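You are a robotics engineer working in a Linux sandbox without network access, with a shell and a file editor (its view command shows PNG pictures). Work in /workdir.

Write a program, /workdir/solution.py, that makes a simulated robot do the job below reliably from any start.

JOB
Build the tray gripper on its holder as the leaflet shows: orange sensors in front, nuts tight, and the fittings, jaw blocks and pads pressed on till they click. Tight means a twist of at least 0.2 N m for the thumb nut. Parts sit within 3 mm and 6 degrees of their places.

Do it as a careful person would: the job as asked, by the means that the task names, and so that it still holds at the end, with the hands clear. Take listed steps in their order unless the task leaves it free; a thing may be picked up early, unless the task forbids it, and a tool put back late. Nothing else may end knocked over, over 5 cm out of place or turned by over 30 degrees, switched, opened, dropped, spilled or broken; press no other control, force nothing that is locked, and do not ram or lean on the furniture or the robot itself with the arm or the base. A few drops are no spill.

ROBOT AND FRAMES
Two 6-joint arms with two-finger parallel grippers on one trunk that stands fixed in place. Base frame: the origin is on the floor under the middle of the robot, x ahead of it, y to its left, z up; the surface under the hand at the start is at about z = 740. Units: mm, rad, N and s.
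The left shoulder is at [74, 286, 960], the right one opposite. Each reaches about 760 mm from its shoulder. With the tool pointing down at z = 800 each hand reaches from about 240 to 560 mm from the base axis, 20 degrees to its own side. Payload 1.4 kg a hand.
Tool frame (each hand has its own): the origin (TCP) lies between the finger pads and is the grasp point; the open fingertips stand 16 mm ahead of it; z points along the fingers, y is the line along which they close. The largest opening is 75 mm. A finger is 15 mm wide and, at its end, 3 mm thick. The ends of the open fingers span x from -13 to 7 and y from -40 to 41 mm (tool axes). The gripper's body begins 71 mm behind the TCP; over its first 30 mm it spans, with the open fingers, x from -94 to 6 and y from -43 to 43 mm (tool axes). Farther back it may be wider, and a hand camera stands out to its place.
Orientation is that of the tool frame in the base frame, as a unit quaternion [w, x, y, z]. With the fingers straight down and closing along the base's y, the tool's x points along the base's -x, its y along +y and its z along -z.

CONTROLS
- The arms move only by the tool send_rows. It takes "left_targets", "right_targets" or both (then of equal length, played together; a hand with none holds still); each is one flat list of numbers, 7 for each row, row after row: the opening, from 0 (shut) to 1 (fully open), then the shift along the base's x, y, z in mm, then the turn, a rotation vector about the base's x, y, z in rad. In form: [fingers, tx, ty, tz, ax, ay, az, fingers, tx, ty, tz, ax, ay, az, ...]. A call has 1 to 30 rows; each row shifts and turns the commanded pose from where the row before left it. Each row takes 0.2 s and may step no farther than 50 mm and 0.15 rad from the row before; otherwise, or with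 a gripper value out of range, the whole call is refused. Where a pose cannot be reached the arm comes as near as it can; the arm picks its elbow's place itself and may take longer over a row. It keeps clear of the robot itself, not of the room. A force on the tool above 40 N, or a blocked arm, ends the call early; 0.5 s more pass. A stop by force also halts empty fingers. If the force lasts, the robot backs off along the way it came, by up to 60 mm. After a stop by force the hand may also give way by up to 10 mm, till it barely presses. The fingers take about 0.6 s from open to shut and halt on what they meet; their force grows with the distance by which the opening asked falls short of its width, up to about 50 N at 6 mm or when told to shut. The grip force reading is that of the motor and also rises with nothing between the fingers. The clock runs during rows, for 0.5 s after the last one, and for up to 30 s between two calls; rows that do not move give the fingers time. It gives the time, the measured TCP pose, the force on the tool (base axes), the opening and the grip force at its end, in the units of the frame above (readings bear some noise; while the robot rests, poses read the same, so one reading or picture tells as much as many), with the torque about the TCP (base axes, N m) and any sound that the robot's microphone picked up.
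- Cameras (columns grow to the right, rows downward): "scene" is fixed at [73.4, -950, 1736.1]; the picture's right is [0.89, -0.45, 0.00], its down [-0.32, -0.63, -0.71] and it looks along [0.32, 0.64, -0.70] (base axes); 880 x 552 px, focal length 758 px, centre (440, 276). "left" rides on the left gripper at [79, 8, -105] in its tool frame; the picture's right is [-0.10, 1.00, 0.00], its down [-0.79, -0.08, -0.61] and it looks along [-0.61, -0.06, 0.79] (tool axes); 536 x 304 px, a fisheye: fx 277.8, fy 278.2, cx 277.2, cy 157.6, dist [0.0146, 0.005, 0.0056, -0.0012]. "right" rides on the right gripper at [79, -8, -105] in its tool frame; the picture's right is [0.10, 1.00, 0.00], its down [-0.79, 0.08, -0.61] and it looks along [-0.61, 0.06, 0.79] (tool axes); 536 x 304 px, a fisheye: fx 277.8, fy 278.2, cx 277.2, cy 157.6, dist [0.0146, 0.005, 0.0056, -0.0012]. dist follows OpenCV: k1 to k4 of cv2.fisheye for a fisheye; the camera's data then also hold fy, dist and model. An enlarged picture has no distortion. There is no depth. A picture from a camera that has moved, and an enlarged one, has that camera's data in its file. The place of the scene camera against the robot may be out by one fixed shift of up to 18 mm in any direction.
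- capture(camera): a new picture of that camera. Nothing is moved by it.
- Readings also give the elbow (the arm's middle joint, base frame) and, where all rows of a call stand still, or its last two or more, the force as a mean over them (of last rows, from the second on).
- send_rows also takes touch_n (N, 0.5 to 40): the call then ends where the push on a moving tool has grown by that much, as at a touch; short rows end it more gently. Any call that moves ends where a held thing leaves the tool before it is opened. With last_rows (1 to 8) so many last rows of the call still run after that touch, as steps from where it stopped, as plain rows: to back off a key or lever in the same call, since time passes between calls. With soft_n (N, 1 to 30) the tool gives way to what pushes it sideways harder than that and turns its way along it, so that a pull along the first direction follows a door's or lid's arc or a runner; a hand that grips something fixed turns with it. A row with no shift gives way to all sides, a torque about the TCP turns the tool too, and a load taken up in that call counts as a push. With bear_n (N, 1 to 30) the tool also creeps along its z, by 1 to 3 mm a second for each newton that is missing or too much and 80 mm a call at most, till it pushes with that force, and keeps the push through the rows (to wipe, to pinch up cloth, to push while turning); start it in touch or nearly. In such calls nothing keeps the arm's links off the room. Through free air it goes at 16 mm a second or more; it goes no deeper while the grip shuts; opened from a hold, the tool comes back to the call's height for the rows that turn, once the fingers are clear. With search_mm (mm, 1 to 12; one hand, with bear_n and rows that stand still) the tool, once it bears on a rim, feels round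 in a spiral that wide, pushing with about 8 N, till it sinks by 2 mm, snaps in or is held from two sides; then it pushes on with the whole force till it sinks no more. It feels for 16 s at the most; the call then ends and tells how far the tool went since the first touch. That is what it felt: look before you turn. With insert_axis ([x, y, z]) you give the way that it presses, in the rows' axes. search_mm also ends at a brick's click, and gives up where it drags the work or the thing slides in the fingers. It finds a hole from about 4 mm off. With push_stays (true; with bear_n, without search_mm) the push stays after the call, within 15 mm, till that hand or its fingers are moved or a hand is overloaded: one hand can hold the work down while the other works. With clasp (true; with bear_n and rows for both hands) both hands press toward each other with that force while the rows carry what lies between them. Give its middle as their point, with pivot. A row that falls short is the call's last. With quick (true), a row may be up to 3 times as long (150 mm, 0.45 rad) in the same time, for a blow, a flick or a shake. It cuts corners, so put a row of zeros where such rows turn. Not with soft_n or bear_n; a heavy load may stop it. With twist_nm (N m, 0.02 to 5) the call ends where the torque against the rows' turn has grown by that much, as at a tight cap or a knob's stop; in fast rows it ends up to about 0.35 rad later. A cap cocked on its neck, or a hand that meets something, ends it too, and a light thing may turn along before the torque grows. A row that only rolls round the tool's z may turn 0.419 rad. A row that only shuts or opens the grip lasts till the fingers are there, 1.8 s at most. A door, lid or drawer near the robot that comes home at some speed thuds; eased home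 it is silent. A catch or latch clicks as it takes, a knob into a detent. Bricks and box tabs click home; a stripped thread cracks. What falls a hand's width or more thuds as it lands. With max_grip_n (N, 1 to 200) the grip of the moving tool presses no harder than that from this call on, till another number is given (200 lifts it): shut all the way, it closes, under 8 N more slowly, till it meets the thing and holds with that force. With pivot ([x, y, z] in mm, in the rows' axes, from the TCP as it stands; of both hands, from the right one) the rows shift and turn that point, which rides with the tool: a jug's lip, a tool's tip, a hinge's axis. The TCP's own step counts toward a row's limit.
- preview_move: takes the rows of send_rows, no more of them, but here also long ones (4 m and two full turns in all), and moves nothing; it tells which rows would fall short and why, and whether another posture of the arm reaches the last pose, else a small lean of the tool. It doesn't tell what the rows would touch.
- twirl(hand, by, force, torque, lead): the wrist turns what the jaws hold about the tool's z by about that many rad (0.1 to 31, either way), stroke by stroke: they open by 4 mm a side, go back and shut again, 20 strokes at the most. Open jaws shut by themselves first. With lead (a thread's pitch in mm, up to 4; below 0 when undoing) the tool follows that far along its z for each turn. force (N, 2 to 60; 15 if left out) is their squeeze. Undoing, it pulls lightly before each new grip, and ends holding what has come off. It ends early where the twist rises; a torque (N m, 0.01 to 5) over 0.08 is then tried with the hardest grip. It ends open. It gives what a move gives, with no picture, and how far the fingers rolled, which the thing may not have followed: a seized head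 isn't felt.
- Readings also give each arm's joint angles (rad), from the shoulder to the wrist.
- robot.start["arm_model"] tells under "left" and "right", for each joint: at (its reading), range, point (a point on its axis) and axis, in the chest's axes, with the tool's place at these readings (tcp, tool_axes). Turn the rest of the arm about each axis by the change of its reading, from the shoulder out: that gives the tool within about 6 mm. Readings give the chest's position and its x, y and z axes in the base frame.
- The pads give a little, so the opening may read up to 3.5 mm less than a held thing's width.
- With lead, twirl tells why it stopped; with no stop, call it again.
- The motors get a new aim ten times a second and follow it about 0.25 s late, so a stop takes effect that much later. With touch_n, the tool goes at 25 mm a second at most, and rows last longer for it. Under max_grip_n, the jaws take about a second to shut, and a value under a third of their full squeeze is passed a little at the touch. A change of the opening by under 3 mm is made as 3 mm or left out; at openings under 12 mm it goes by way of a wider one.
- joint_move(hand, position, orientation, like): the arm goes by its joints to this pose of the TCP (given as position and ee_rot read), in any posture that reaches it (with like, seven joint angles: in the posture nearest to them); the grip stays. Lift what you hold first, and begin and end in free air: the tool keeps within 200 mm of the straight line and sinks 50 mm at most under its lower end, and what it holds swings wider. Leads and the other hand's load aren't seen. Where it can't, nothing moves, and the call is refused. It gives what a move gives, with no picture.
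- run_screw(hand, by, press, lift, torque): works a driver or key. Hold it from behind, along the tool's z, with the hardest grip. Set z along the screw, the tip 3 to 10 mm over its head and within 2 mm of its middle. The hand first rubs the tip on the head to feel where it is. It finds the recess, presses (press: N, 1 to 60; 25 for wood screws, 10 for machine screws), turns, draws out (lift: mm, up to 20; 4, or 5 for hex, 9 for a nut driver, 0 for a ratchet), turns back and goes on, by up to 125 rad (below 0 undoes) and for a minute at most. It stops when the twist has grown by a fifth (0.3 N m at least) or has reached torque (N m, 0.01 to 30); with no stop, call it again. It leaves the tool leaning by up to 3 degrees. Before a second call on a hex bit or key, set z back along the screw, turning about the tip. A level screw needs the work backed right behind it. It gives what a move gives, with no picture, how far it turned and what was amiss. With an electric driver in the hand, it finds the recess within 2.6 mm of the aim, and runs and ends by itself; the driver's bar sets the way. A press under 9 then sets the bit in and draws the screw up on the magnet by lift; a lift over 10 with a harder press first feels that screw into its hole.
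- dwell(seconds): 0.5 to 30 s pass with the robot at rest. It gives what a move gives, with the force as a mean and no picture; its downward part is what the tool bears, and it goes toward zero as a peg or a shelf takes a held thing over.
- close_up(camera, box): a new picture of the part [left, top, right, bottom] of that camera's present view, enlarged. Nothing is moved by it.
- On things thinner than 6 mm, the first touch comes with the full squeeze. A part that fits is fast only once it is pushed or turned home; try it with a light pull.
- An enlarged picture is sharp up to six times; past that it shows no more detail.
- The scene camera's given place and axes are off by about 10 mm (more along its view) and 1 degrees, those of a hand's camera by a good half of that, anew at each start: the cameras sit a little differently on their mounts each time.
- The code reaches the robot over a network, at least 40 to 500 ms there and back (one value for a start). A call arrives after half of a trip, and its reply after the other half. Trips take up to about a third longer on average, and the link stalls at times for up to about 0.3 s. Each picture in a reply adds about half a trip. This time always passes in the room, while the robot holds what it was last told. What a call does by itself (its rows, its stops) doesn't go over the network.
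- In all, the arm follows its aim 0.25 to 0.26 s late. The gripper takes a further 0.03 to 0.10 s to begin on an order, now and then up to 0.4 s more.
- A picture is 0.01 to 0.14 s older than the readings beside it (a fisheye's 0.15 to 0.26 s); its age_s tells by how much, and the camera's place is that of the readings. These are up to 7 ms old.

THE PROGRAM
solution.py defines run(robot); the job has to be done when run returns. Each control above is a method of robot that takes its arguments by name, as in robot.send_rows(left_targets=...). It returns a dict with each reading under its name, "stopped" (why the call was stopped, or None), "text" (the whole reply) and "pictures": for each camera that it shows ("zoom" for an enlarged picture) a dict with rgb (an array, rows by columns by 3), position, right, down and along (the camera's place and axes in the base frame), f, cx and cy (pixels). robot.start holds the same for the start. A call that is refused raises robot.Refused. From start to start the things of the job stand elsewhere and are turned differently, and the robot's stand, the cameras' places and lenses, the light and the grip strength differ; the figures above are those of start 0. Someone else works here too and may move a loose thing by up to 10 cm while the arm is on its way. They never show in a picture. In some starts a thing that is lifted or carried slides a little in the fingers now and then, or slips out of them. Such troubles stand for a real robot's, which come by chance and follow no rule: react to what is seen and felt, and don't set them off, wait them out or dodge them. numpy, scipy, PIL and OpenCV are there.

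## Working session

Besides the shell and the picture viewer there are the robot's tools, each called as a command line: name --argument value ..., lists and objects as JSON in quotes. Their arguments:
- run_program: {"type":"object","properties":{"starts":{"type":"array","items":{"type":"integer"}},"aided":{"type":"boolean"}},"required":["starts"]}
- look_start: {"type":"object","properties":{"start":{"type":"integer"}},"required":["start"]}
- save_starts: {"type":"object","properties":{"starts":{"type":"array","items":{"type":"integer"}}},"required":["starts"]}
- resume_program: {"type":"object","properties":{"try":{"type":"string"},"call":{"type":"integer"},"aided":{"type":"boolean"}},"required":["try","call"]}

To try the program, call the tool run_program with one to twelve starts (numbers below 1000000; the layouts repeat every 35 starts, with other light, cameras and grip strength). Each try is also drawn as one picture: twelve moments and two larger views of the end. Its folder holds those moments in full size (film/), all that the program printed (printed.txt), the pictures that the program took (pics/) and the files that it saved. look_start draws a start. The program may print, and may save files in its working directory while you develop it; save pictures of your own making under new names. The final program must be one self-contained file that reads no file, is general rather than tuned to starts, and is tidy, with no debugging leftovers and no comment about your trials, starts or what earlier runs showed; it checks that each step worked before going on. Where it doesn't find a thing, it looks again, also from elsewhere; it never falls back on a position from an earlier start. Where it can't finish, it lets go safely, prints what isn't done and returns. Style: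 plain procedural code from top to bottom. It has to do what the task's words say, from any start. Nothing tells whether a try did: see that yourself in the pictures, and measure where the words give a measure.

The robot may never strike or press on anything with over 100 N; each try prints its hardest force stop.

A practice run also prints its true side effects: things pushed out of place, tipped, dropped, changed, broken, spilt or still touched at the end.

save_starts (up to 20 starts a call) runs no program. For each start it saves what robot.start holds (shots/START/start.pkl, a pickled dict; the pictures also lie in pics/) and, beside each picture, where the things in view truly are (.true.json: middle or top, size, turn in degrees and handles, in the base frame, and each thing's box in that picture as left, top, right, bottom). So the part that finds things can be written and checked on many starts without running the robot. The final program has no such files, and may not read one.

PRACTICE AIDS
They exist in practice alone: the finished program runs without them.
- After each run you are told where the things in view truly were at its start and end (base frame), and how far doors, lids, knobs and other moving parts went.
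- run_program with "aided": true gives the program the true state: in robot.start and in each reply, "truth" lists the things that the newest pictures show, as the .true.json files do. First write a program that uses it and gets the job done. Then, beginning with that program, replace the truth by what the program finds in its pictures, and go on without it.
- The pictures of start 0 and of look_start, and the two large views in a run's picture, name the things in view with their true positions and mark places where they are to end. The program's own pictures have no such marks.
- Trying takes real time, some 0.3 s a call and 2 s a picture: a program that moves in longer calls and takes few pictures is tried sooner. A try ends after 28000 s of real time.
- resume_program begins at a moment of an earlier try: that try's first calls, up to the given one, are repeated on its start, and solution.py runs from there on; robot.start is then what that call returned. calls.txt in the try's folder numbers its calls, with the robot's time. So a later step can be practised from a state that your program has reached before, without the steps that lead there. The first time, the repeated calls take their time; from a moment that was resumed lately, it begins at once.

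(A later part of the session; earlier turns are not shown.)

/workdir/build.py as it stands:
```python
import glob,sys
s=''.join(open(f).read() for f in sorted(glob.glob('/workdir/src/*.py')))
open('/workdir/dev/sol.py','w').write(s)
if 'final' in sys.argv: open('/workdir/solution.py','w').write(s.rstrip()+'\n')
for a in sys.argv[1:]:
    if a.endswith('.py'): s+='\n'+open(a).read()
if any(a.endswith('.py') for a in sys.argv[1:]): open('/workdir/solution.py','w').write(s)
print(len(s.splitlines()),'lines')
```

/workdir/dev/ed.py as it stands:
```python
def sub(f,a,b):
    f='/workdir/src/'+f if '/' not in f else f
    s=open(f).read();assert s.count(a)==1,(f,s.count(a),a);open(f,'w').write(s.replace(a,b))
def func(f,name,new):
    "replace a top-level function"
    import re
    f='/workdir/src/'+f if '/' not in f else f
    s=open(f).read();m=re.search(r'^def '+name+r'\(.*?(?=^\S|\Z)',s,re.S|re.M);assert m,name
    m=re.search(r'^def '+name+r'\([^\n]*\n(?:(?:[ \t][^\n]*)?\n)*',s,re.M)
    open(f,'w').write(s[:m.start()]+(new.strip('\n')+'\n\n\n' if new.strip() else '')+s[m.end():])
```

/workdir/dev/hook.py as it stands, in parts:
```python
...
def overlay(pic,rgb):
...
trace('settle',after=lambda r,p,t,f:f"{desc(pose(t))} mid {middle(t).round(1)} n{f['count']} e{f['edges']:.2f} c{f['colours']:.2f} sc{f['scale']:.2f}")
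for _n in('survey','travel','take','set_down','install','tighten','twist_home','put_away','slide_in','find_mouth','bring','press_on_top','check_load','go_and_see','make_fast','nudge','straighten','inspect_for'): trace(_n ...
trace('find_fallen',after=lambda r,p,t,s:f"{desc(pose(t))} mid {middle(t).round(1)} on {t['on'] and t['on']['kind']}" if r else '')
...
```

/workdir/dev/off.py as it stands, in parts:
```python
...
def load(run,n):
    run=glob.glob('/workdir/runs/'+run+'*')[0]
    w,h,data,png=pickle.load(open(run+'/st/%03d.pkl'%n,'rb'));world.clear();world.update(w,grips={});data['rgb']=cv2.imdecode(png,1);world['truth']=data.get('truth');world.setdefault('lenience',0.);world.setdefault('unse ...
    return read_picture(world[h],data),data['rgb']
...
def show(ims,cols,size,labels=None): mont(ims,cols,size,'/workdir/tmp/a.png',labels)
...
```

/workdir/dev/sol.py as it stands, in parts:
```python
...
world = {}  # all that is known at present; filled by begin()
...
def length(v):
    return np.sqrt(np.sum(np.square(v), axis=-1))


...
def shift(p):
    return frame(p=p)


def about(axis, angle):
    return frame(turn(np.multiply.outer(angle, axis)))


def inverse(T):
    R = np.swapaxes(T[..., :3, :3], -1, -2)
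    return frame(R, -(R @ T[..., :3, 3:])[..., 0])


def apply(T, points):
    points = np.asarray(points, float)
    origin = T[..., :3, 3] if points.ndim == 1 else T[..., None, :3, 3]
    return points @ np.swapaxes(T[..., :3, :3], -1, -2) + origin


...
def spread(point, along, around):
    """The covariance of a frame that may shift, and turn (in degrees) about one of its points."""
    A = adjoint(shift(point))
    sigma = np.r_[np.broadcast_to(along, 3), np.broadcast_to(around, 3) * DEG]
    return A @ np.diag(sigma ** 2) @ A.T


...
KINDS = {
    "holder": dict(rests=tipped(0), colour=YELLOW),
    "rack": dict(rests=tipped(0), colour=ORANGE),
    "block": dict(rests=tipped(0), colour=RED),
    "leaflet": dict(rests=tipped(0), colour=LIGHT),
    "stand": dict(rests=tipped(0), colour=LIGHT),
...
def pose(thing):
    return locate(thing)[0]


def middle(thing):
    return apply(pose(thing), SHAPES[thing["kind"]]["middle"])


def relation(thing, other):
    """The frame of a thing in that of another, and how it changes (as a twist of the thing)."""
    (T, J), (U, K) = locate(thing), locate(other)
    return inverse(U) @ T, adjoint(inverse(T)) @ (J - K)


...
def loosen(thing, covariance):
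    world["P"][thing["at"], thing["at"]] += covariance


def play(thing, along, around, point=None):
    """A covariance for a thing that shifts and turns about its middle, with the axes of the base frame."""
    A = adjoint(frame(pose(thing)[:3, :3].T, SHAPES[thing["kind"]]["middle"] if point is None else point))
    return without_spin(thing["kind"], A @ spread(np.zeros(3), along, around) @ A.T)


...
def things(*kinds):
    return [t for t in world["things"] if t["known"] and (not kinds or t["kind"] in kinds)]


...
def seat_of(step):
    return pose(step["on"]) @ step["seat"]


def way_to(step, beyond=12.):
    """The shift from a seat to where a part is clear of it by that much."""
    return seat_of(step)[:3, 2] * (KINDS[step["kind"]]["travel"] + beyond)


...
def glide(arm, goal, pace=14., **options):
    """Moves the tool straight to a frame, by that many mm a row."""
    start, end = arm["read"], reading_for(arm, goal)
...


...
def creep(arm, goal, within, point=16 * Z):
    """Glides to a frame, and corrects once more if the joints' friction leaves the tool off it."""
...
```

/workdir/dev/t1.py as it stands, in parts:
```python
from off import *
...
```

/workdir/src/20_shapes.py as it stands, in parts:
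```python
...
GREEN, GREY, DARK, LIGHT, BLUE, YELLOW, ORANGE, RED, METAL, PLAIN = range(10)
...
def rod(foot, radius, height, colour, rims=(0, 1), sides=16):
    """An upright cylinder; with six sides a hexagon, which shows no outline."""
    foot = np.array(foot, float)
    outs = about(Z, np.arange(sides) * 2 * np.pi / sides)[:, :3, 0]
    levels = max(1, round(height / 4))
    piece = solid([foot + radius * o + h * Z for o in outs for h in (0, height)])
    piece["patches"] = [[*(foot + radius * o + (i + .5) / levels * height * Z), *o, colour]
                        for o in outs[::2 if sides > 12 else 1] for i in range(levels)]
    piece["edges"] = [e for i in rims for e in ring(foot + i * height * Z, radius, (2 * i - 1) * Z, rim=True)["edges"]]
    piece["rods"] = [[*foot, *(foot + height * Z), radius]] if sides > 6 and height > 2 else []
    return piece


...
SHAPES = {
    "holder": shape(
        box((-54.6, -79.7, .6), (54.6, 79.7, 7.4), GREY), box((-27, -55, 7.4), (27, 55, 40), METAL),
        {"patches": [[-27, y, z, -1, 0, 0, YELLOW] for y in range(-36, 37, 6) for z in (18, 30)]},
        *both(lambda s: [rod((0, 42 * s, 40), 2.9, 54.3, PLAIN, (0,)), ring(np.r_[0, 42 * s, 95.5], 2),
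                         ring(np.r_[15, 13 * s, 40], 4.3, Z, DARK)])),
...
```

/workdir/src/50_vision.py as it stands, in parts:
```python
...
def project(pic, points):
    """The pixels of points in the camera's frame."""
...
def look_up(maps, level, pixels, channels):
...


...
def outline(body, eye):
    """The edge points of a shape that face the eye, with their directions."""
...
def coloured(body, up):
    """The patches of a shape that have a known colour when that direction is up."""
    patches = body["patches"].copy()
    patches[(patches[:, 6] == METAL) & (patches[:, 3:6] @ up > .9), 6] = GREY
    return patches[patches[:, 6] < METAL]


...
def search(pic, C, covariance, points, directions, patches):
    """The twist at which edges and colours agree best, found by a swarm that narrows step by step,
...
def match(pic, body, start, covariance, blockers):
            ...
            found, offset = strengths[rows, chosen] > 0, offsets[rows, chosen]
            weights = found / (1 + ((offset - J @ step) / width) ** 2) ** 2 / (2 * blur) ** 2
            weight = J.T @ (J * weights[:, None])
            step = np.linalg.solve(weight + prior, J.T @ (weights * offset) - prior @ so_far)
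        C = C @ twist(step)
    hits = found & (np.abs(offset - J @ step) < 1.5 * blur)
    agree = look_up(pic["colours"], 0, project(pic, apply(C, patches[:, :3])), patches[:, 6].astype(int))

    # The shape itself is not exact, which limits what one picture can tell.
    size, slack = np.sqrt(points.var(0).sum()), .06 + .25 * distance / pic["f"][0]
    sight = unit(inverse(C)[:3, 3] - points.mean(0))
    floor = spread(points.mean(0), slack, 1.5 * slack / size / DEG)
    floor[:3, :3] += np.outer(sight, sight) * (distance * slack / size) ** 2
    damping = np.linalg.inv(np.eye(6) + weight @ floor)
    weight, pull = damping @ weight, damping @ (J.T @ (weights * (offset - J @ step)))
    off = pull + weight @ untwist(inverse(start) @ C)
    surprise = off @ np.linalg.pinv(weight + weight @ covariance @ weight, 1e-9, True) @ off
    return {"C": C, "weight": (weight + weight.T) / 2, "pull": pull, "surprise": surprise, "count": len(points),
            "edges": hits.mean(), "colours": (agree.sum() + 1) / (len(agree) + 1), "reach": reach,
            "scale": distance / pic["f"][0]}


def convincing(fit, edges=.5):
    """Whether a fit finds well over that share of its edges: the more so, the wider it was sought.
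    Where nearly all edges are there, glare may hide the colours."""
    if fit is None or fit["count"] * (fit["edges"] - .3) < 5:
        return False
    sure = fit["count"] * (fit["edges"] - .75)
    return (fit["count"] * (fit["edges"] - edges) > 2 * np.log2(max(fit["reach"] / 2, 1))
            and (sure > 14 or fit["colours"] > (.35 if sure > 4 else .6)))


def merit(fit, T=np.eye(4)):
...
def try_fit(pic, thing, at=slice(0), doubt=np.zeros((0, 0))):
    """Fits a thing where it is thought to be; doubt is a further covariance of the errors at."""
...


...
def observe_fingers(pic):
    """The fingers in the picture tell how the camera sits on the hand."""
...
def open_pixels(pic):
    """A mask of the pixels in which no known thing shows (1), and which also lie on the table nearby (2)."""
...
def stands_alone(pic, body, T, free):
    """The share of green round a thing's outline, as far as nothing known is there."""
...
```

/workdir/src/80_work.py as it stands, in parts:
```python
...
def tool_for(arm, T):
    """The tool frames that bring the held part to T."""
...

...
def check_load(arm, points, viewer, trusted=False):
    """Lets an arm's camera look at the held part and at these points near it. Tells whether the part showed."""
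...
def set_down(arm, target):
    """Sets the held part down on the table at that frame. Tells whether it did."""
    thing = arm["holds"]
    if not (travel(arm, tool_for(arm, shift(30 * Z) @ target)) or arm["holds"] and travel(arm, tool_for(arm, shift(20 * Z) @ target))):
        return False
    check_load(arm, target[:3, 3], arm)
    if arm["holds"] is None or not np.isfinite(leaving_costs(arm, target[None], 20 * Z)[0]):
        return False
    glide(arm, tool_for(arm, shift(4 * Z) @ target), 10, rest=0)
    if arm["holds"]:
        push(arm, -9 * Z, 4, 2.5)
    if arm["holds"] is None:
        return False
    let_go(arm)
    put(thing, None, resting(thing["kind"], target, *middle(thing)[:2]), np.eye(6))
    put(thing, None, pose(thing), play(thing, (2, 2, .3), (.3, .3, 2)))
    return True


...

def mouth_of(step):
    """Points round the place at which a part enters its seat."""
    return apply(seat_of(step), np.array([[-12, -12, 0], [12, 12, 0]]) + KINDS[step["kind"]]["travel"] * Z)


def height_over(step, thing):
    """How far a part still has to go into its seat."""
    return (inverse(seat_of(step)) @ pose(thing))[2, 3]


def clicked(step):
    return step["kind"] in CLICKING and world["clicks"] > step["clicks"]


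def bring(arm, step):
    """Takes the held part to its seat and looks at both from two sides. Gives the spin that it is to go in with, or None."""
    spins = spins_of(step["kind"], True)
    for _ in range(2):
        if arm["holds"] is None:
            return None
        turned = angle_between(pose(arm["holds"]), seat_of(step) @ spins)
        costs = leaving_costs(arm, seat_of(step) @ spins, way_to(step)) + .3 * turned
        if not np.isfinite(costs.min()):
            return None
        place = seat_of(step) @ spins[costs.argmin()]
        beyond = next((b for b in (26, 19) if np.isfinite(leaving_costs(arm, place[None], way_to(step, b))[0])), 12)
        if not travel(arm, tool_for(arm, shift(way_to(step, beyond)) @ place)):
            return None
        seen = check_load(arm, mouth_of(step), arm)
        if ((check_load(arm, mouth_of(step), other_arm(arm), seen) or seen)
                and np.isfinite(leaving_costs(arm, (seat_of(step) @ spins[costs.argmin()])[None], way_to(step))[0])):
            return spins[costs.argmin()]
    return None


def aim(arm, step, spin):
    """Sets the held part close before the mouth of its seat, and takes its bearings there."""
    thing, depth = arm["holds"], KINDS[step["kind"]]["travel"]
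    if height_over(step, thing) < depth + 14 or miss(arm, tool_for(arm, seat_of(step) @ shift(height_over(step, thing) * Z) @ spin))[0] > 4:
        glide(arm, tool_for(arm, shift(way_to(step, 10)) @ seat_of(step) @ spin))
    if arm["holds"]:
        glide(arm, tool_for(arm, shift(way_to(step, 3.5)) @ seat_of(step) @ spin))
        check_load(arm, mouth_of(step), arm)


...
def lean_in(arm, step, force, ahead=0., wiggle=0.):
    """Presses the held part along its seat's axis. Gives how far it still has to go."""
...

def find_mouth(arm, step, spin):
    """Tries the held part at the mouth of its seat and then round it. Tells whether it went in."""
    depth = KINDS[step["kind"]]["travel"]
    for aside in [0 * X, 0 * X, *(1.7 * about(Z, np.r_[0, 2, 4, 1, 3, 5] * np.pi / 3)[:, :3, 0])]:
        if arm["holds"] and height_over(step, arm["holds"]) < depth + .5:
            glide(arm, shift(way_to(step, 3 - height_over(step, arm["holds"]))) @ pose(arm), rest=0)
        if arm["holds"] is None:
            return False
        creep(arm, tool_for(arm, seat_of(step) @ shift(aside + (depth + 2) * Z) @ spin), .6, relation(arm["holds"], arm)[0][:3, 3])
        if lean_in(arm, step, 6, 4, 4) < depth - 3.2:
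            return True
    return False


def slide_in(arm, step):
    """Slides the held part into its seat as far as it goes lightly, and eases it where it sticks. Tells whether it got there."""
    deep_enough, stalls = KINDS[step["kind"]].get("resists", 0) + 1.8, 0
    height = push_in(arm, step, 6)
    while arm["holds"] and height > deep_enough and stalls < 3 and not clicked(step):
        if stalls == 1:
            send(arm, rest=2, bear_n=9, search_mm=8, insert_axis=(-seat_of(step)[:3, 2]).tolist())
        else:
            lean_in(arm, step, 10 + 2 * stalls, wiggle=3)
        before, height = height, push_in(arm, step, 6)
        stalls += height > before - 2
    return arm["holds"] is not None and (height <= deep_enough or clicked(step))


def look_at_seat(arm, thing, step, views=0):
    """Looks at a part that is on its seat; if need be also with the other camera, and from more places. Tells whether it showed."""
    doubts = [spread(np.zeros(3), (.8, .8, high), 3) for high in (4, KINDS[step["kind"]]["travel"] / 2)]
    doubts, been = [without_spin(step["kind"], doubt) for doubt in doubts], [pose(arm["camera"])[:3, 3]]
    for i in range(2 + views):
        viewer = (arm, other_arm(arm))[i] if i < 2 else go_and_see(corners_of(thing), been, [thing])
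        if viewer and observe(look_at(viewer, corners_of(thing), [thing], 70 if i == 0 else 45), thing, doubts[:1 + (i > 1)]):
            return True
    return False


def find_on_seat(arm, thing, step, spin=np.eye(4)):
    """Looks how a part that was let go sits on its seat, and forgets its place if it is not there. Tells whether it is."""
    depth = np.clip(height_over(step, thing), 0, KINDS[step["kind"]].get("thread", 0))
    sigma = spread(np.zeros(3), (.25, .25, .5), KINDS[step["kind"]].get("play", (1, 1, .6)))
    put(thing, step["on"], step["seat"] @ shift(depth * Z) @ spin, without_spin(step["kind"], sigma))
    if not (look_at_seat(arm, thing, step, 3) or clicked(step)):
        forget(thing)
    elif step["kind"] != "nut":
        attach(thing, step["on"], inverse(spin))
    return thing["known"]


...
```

View /workdir/tmp/a.png

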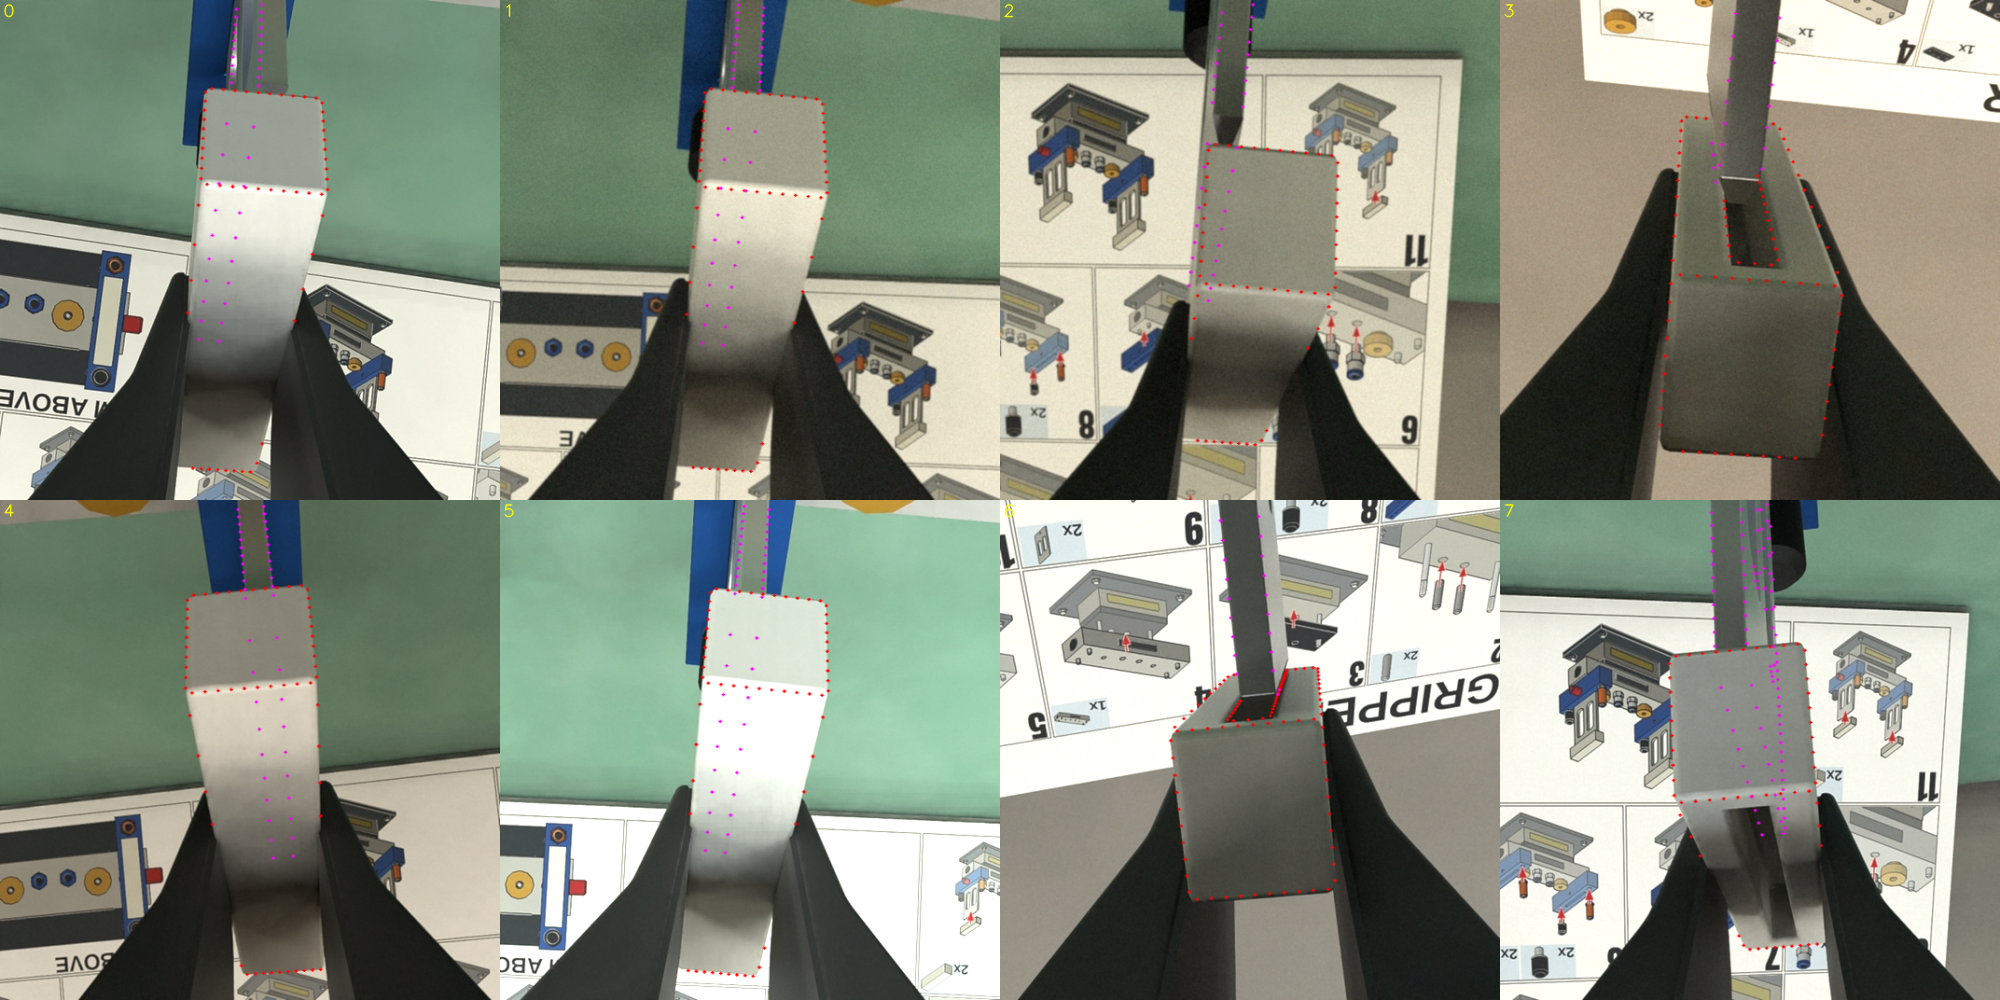

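```bash
cd /workdir/dev; cat > /tmp/p4.py <<'E'
from ed import *
func('80_work.py','mouth_of','''
def mouth_of(step):
    """Points round the place at which a part enters its seat."""
    return apply(seat_of(step), np.array([[-12, -12, 0], [12, 12, 0]]) + KINDS[step["kind"]]["travel"] * Z)


def look_at_mouth(arm, step):
    """Lets an arm's camera look at the part that it holds and at its seat. Tells whether the part showed.
    A plate is loose in its slot, so it may have tilted since it was last seen."""
    if step["under"] != "plate":
        return check_load(arm, mouth_of(step), arm)
    loosen(step["on"], spread(np.zeros(3), 0, (1, 0, 0)))
    return check_load(arm, np.vstack([mouth_of(step), apply(seat_of(step), [[-32, 0, -35], [32, 0, -35]])]), arm)
''')
sub('80_work.py','''        seen = check_load(arm, mouth_of(step), arm)
''','''        seen = look_at_mouth(arm, step)
''')
sub('80_work.py','''3.5)) @ seat_of(step) @ spin))
        check_load(arm, mouth_of(step), arm)''','''3.5)) @ seat_of(step) @ spin))
        look_at_mouth(arm, step)''')
func('80_work.py','find_mouth','''
def find_mouth(arm, step, spin):
    """Tries the held part at the mouth of its seat and then round it, with a new look each time. Tells whether it went in."""
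    depth, around = KINDS[step["kind"]]["travel"], about(Z, np.r_[0, 2, 4, 1, 3, 5] * np.pi / 3)[:, :3, 0]
    for aside in [0 * X, 0 * X, *(around * ((2.4, 1.2, 0) if step["kind"] == "pad" else 1.7))]:
        if arm["holds"] and height_over(step, arm["holds"]) < depth + 1.5:
            glide(arm, shift(way_to(step, 3.5 - height_over(step, arm["holds"]))) @ pose(arm))
            look_at_mouth(arm, step)
        if arm["holds"] is None:
            return False
        creep(arm, tool_for(arm, seat_of(step) @ shift(aside + (depth + 2) * Z) @ spin), .6, relation(arm["holds"], arm)[0][:3, 3])
        if lean_in(arm, step, 6, 4, 4) < depth - 3.2:
            return True
    return False
''')
sub('80_work.py','''    return arm["holds"] is not None and (height <= deep_enough or clicked(step))
''','''    return arm["holds"] is not None and (height <= deep_enough and off_axis(step, arm["holds"]) < 8 or clicked(step))
''')
sub('80_work.py','''def clicked(step):''','''def off_axis(step, thing):
    return length((inverse(seat_of(step)) @ pose(thing))[:2, 3])


def clicked(step):''')
sub('80_work.py','''def look_at_seat(arm, thing, step, views=0):''','''def look_at_seat(arm, thing, step, views=0, edges=.5):''')
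sub('80_work.py','''thing, doubts[:1 + (i > 1)]):
            return True''','''thing, doubts[:1 + (i > 1)], edges=edges):
            return height_over(step, thing) > -3''')
sub('80_work.py','''def find_on_seat(arm, thing, step, spin=np.eye(4)):''','''def find_on_seat(arm, thing, step, spin=np.eye(4), edges=.5):''')
sub('80_work.py','''look_at_seat(arm, thing, step, 3) or''','''look_at_seat(arm, thing, step, 3, edges) or''')
sub('80_work.py','''np.eye(6))
    return find_on_seat(arm, thing, step)
''','''np.eye(6))
    return find_on_seat(arm, thing, step, edges=.65)
''')
E
PYTHONPATH=. python3 /tmp/p4.py; cd ..; python3 build.py dev/hook.py; cd dev; python3 t1.py
```

```text
2567 lines
n42 e0.62 c1.00 s1.2  0.17778108493010888 1.3329280614852905
n42 e0.45 c1.00 s3.5  0.18673824062898225 1.4498507976531982
n42 e0.38 c1.00 s3.3  0.17340318476570482 0.9644805192947388
n42 e0.40 c1.00 s2.0  0.17472364557828585 0.7748438119888306
n92 e0.54 c0.71 s2.8  0.17559630784498972 0.618133544921875
```

View /workdir/tmp/a.png

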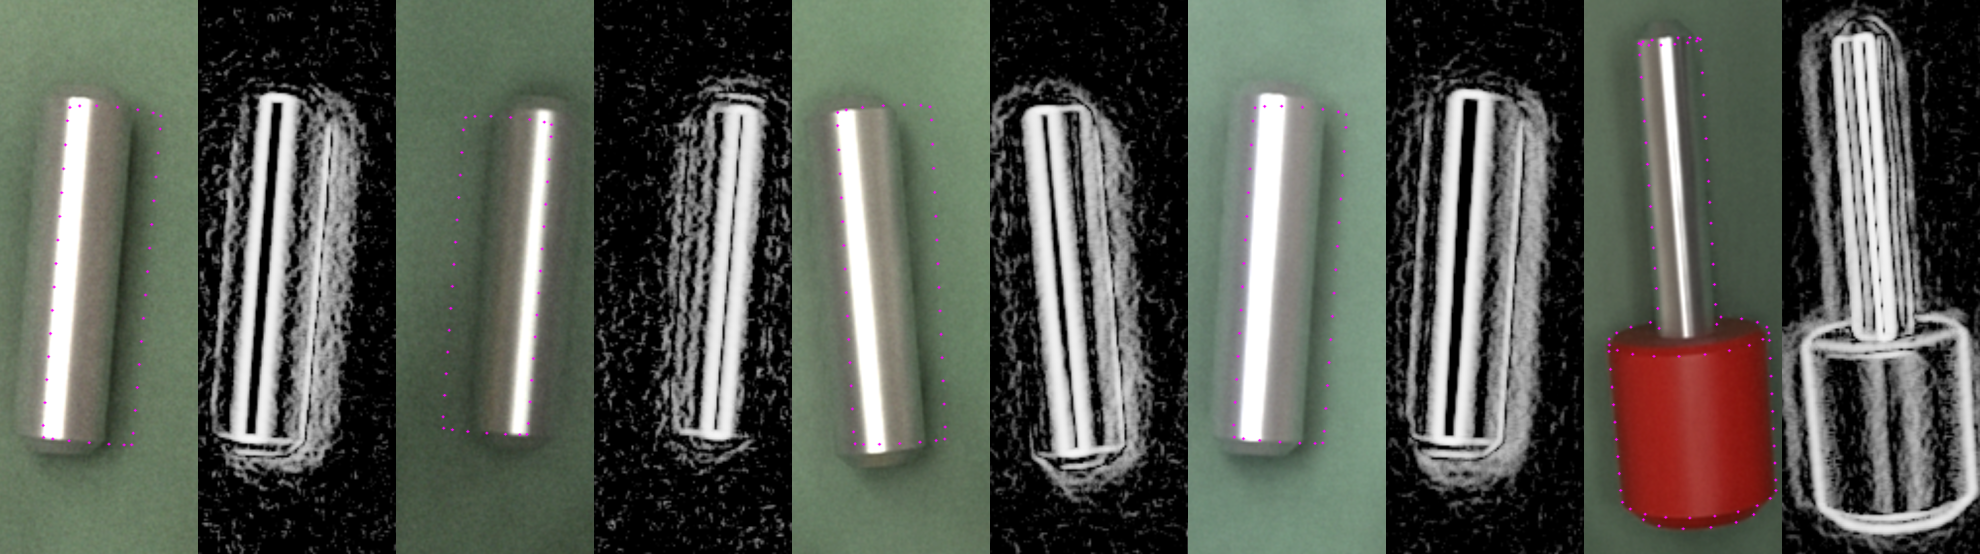

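```bash
cd /workdir/dev; cat > t5.py <<'E'
from off import *
import re
# all take-pictures of lying dowels / pins
cases=[]
for d in sorted(glob.glob('/workdir/runs/02[12]*')):
    run=d.split('/')[-1];ctx=None
    for l in open(d+'/log.txt'):
        m=re.search(r'> take (\w+)',l)
        if m: ctx=m[1]
        if '< take' in l: ctx=None
        m=re.search(r'PIC (\d+) (\w) zoom',l)
        if m and ctx in sys.argv[1].split(',') and os.path.exists(d+'/st/%03d.pkl'%int(m[1])): cases.append((run,int(m[1]),ctx))
ims=[];lab=[]
for run,n,k in cases:
    w,h,data,png=pickle.load(open('/workdir/runs/'+run+'/st/%03d.pkl'%n,'rb'));world.clear();world.update(w)
    if world[h]['holds']: continue
    c=[t for t in things(k) if not t['done']]
    if not c: continue
    t=min(c,key=lambda t:length(middle(t)-pose(world[h])[:3,3]))
    if abs(pose(t)[2,2])>.5 or t['on']: continue
    pic,rgb=load(run,n);observe_fingers(pic);t=min([t for t in things(k) if not t['done']],key=lambda t:length(middle(t)-pose(pic['arm'])[:3,3]))
    f=try_fit(pic,t,t['at'],play(t,(4,4,1),4))
    if not f: continue
    t['known']=False;al=stands_alone(pic,SHAPES[k],pose(pic['arm']['camera'])@f['C'],open_pixels(pic))
    c=project(pic,apply(f['C'],SHAPES[k]['middle'])).astype(int).clip(150,386)
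    ims.append(overlay(pic,rgb,2,[(SHAPES[k],f['C'])],[])[2*c[1]-300:2*c[1]+300,2*c[0]-300:2*c[0]+300]);lab.append(f"e{f['edges']:.2f} c{f['colours']:.2f} a{al:.2f} {'OK' if convincing(f,.62) else ''}")
print(len(ims),lab);show(ims[:40],8,250,lab)
E
cat > /tmp/p5.py <<'E'
from ed import *
sub('50_vision.py','''(patches[:, 3:6] @ up > .9), 6] = GREY''','''(patches[:, 3:6] @ up > .78), 6] = GREY''')
sub('20_shapes.py','''for o in outs[::2 if sides > 12 else 1] for''','''for o in outs[::2 if sides > 12 and colour != METAL else 1] for''')
E
PYTHONPATH=. python3 /tmp/p5.py; cd ..; python3 build.py dev/hook.py; cd dev; python3 t5.py dowel | cut -c1-200
```

```text
2567 lines
43 ['e0.94 c1.00 a1.00 OK', 'e0.92 c1.00 a0.69 OK', 'e0.90 c1.00 a1.00 OK', 'e0.97 c1.00 a0.91 OK', 'e0.79 c1.00 a1.00 ', 'e0.86 c1.00 a1.00 OK', 'e0.78 c1.00 a0.88 OK', 'e0.97 c1.00 a0.55 OK', 'e0.87
```

View /workdir/tmp/a.png

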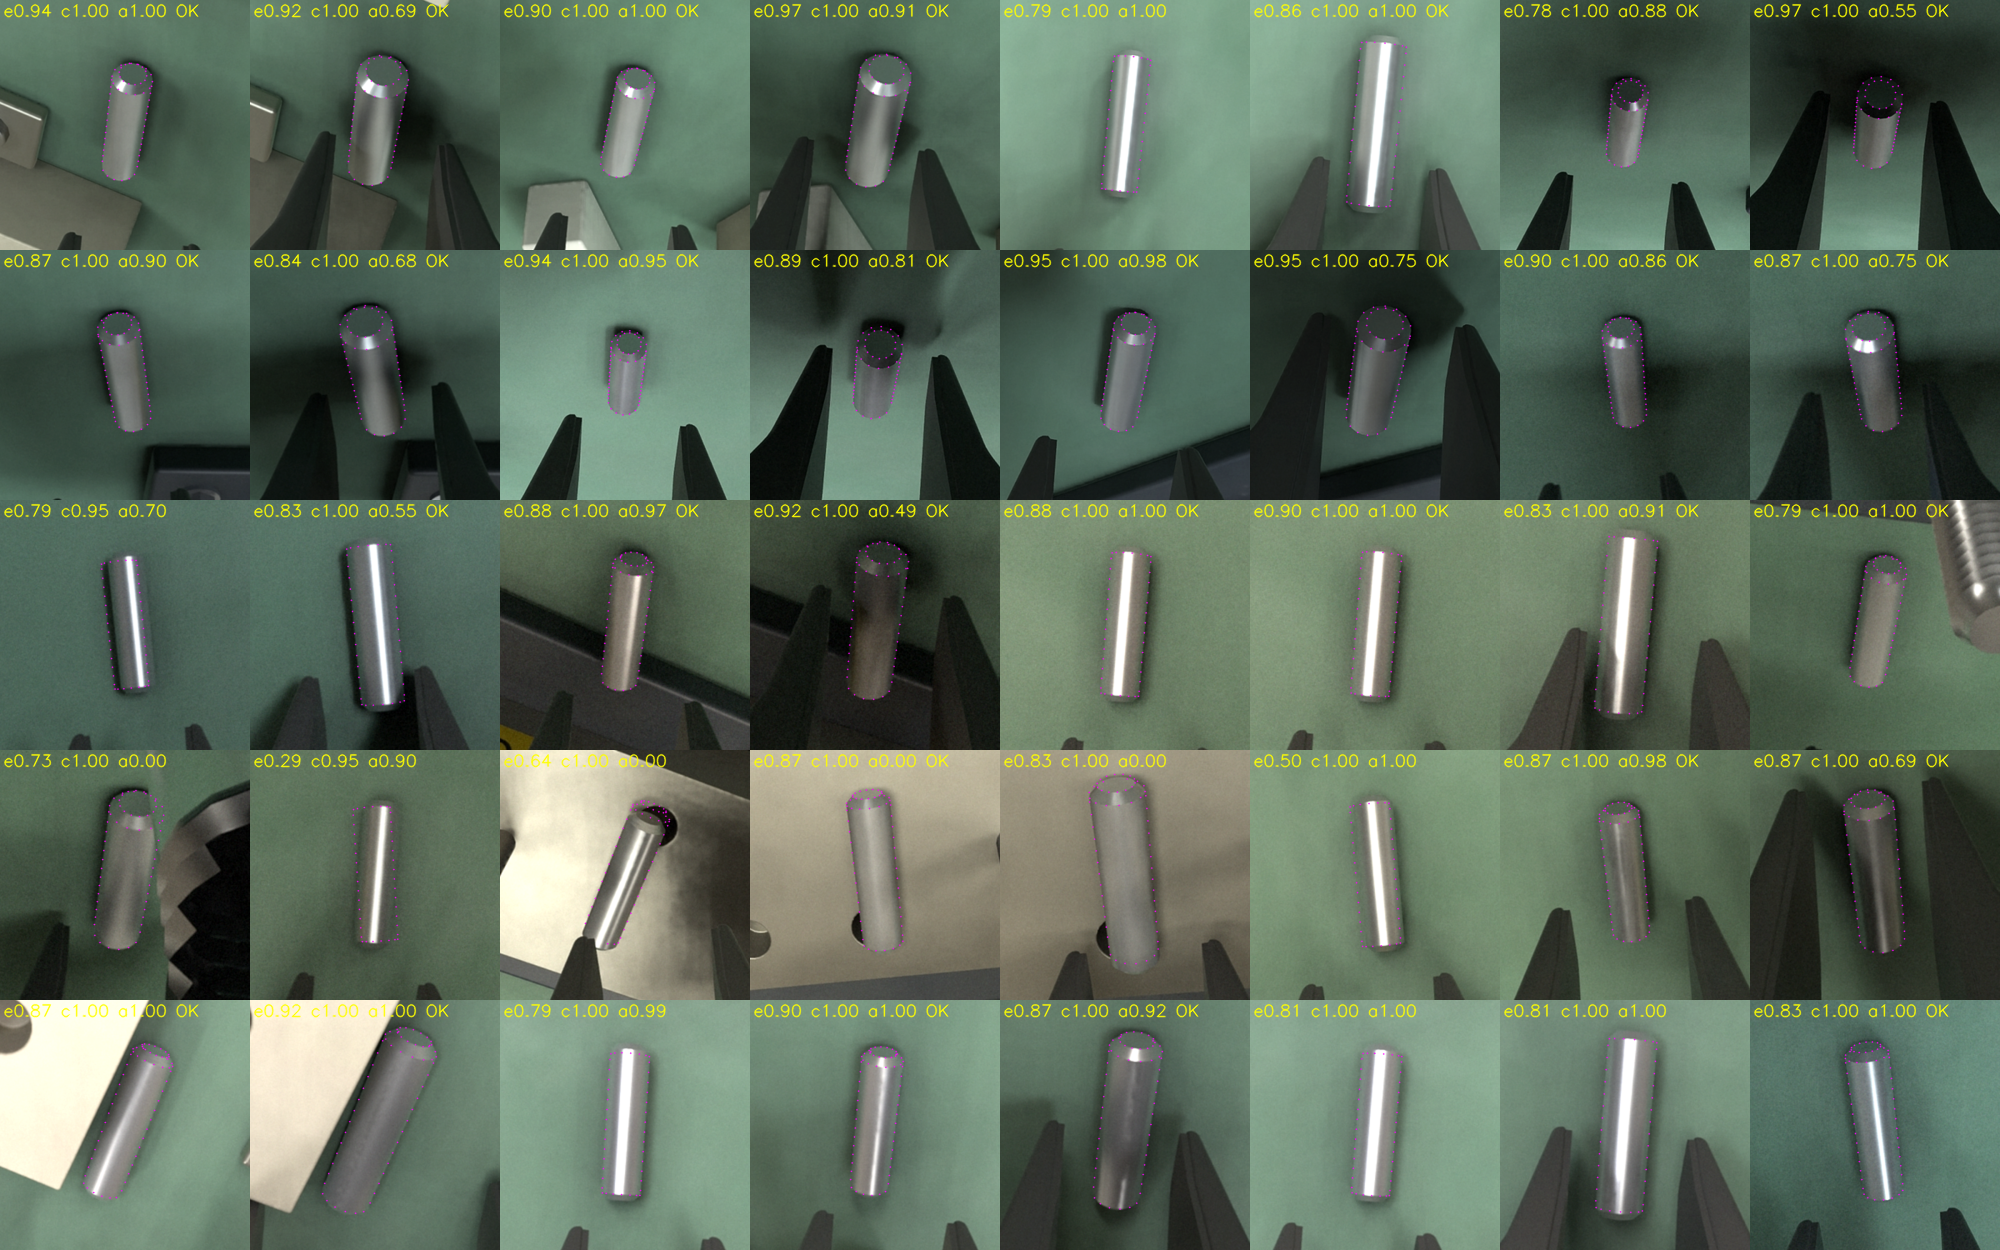

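```bash
cd /workdir/dev; cat > /tmp/p6.py <<'E'
from ed import *
sub('50_vision.py','''    # The shape itself is not exact''','''    # The flanks of a lying dowel mirror the table. A grey stripe of its size is as good as its outline.
    beside = pixels + normals * np.sign(((pixels - pixels.mean(0)) * normals).sum(1))[:, None] * 2 * pic["f"][0] / distance
    stripe = (body is SHAPES["dowel"] and len(agree) > 14 and agree.mean() > .9
              and look_up(pic["colours"], 0, beside, GREY).mean() < .25)

    # The shape itself is not exact''')
sub('50_vision.py','''"edges": hits.mean(), "colours"''','''"edges": max(hits.mean(), .88 * stripe), "colours"''')
func('50_vision.py','convincing','''
def convincing(fit, edges=.5):
    """Whether a fit finds well over that share of its edges: the more so, the wider it was sought.
    Where very many edges are there, glare or shade may hide the colours."""
    if fit is None or fit["count"] * (fit["edges"] - .3) < 5:
        return False
    luck, sure = 2 * np.log2(max(fit["reach"] / 2, 1)), fit["count"] * (fit["edges"] - .75)
    return (fit["count"] * (fit["edges"] - edges) > luck
            and (fit["count"] * (fit["edges"] - .55) > luck + 16 or fit["colours"] > (.35 if sure > 4 else .6)))
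''')
E
PYTHONPATH=. python3 /tmp/p6.py; cd ..; python3 build.py dev/hook.py; cd dev; python3 t5.py dowel | tr ',' '\n' | grep -v OK | tr '\n' ' '; python3 t5.py pin,fitting,sensor,buffer | cut -c1-100
```

```text
2572 lines
 'e0.64 c1.00 a0.00 '  'e0.83 c1.00 a0.00 ' 96 ['e0.89 c1.00 a0.56 OK', 'e0.84 c0.94 a0.34 OK', 'e0.94 c1.00 a0.99 OK', 'e0.97 c0.90 a0.97 OK', 
```

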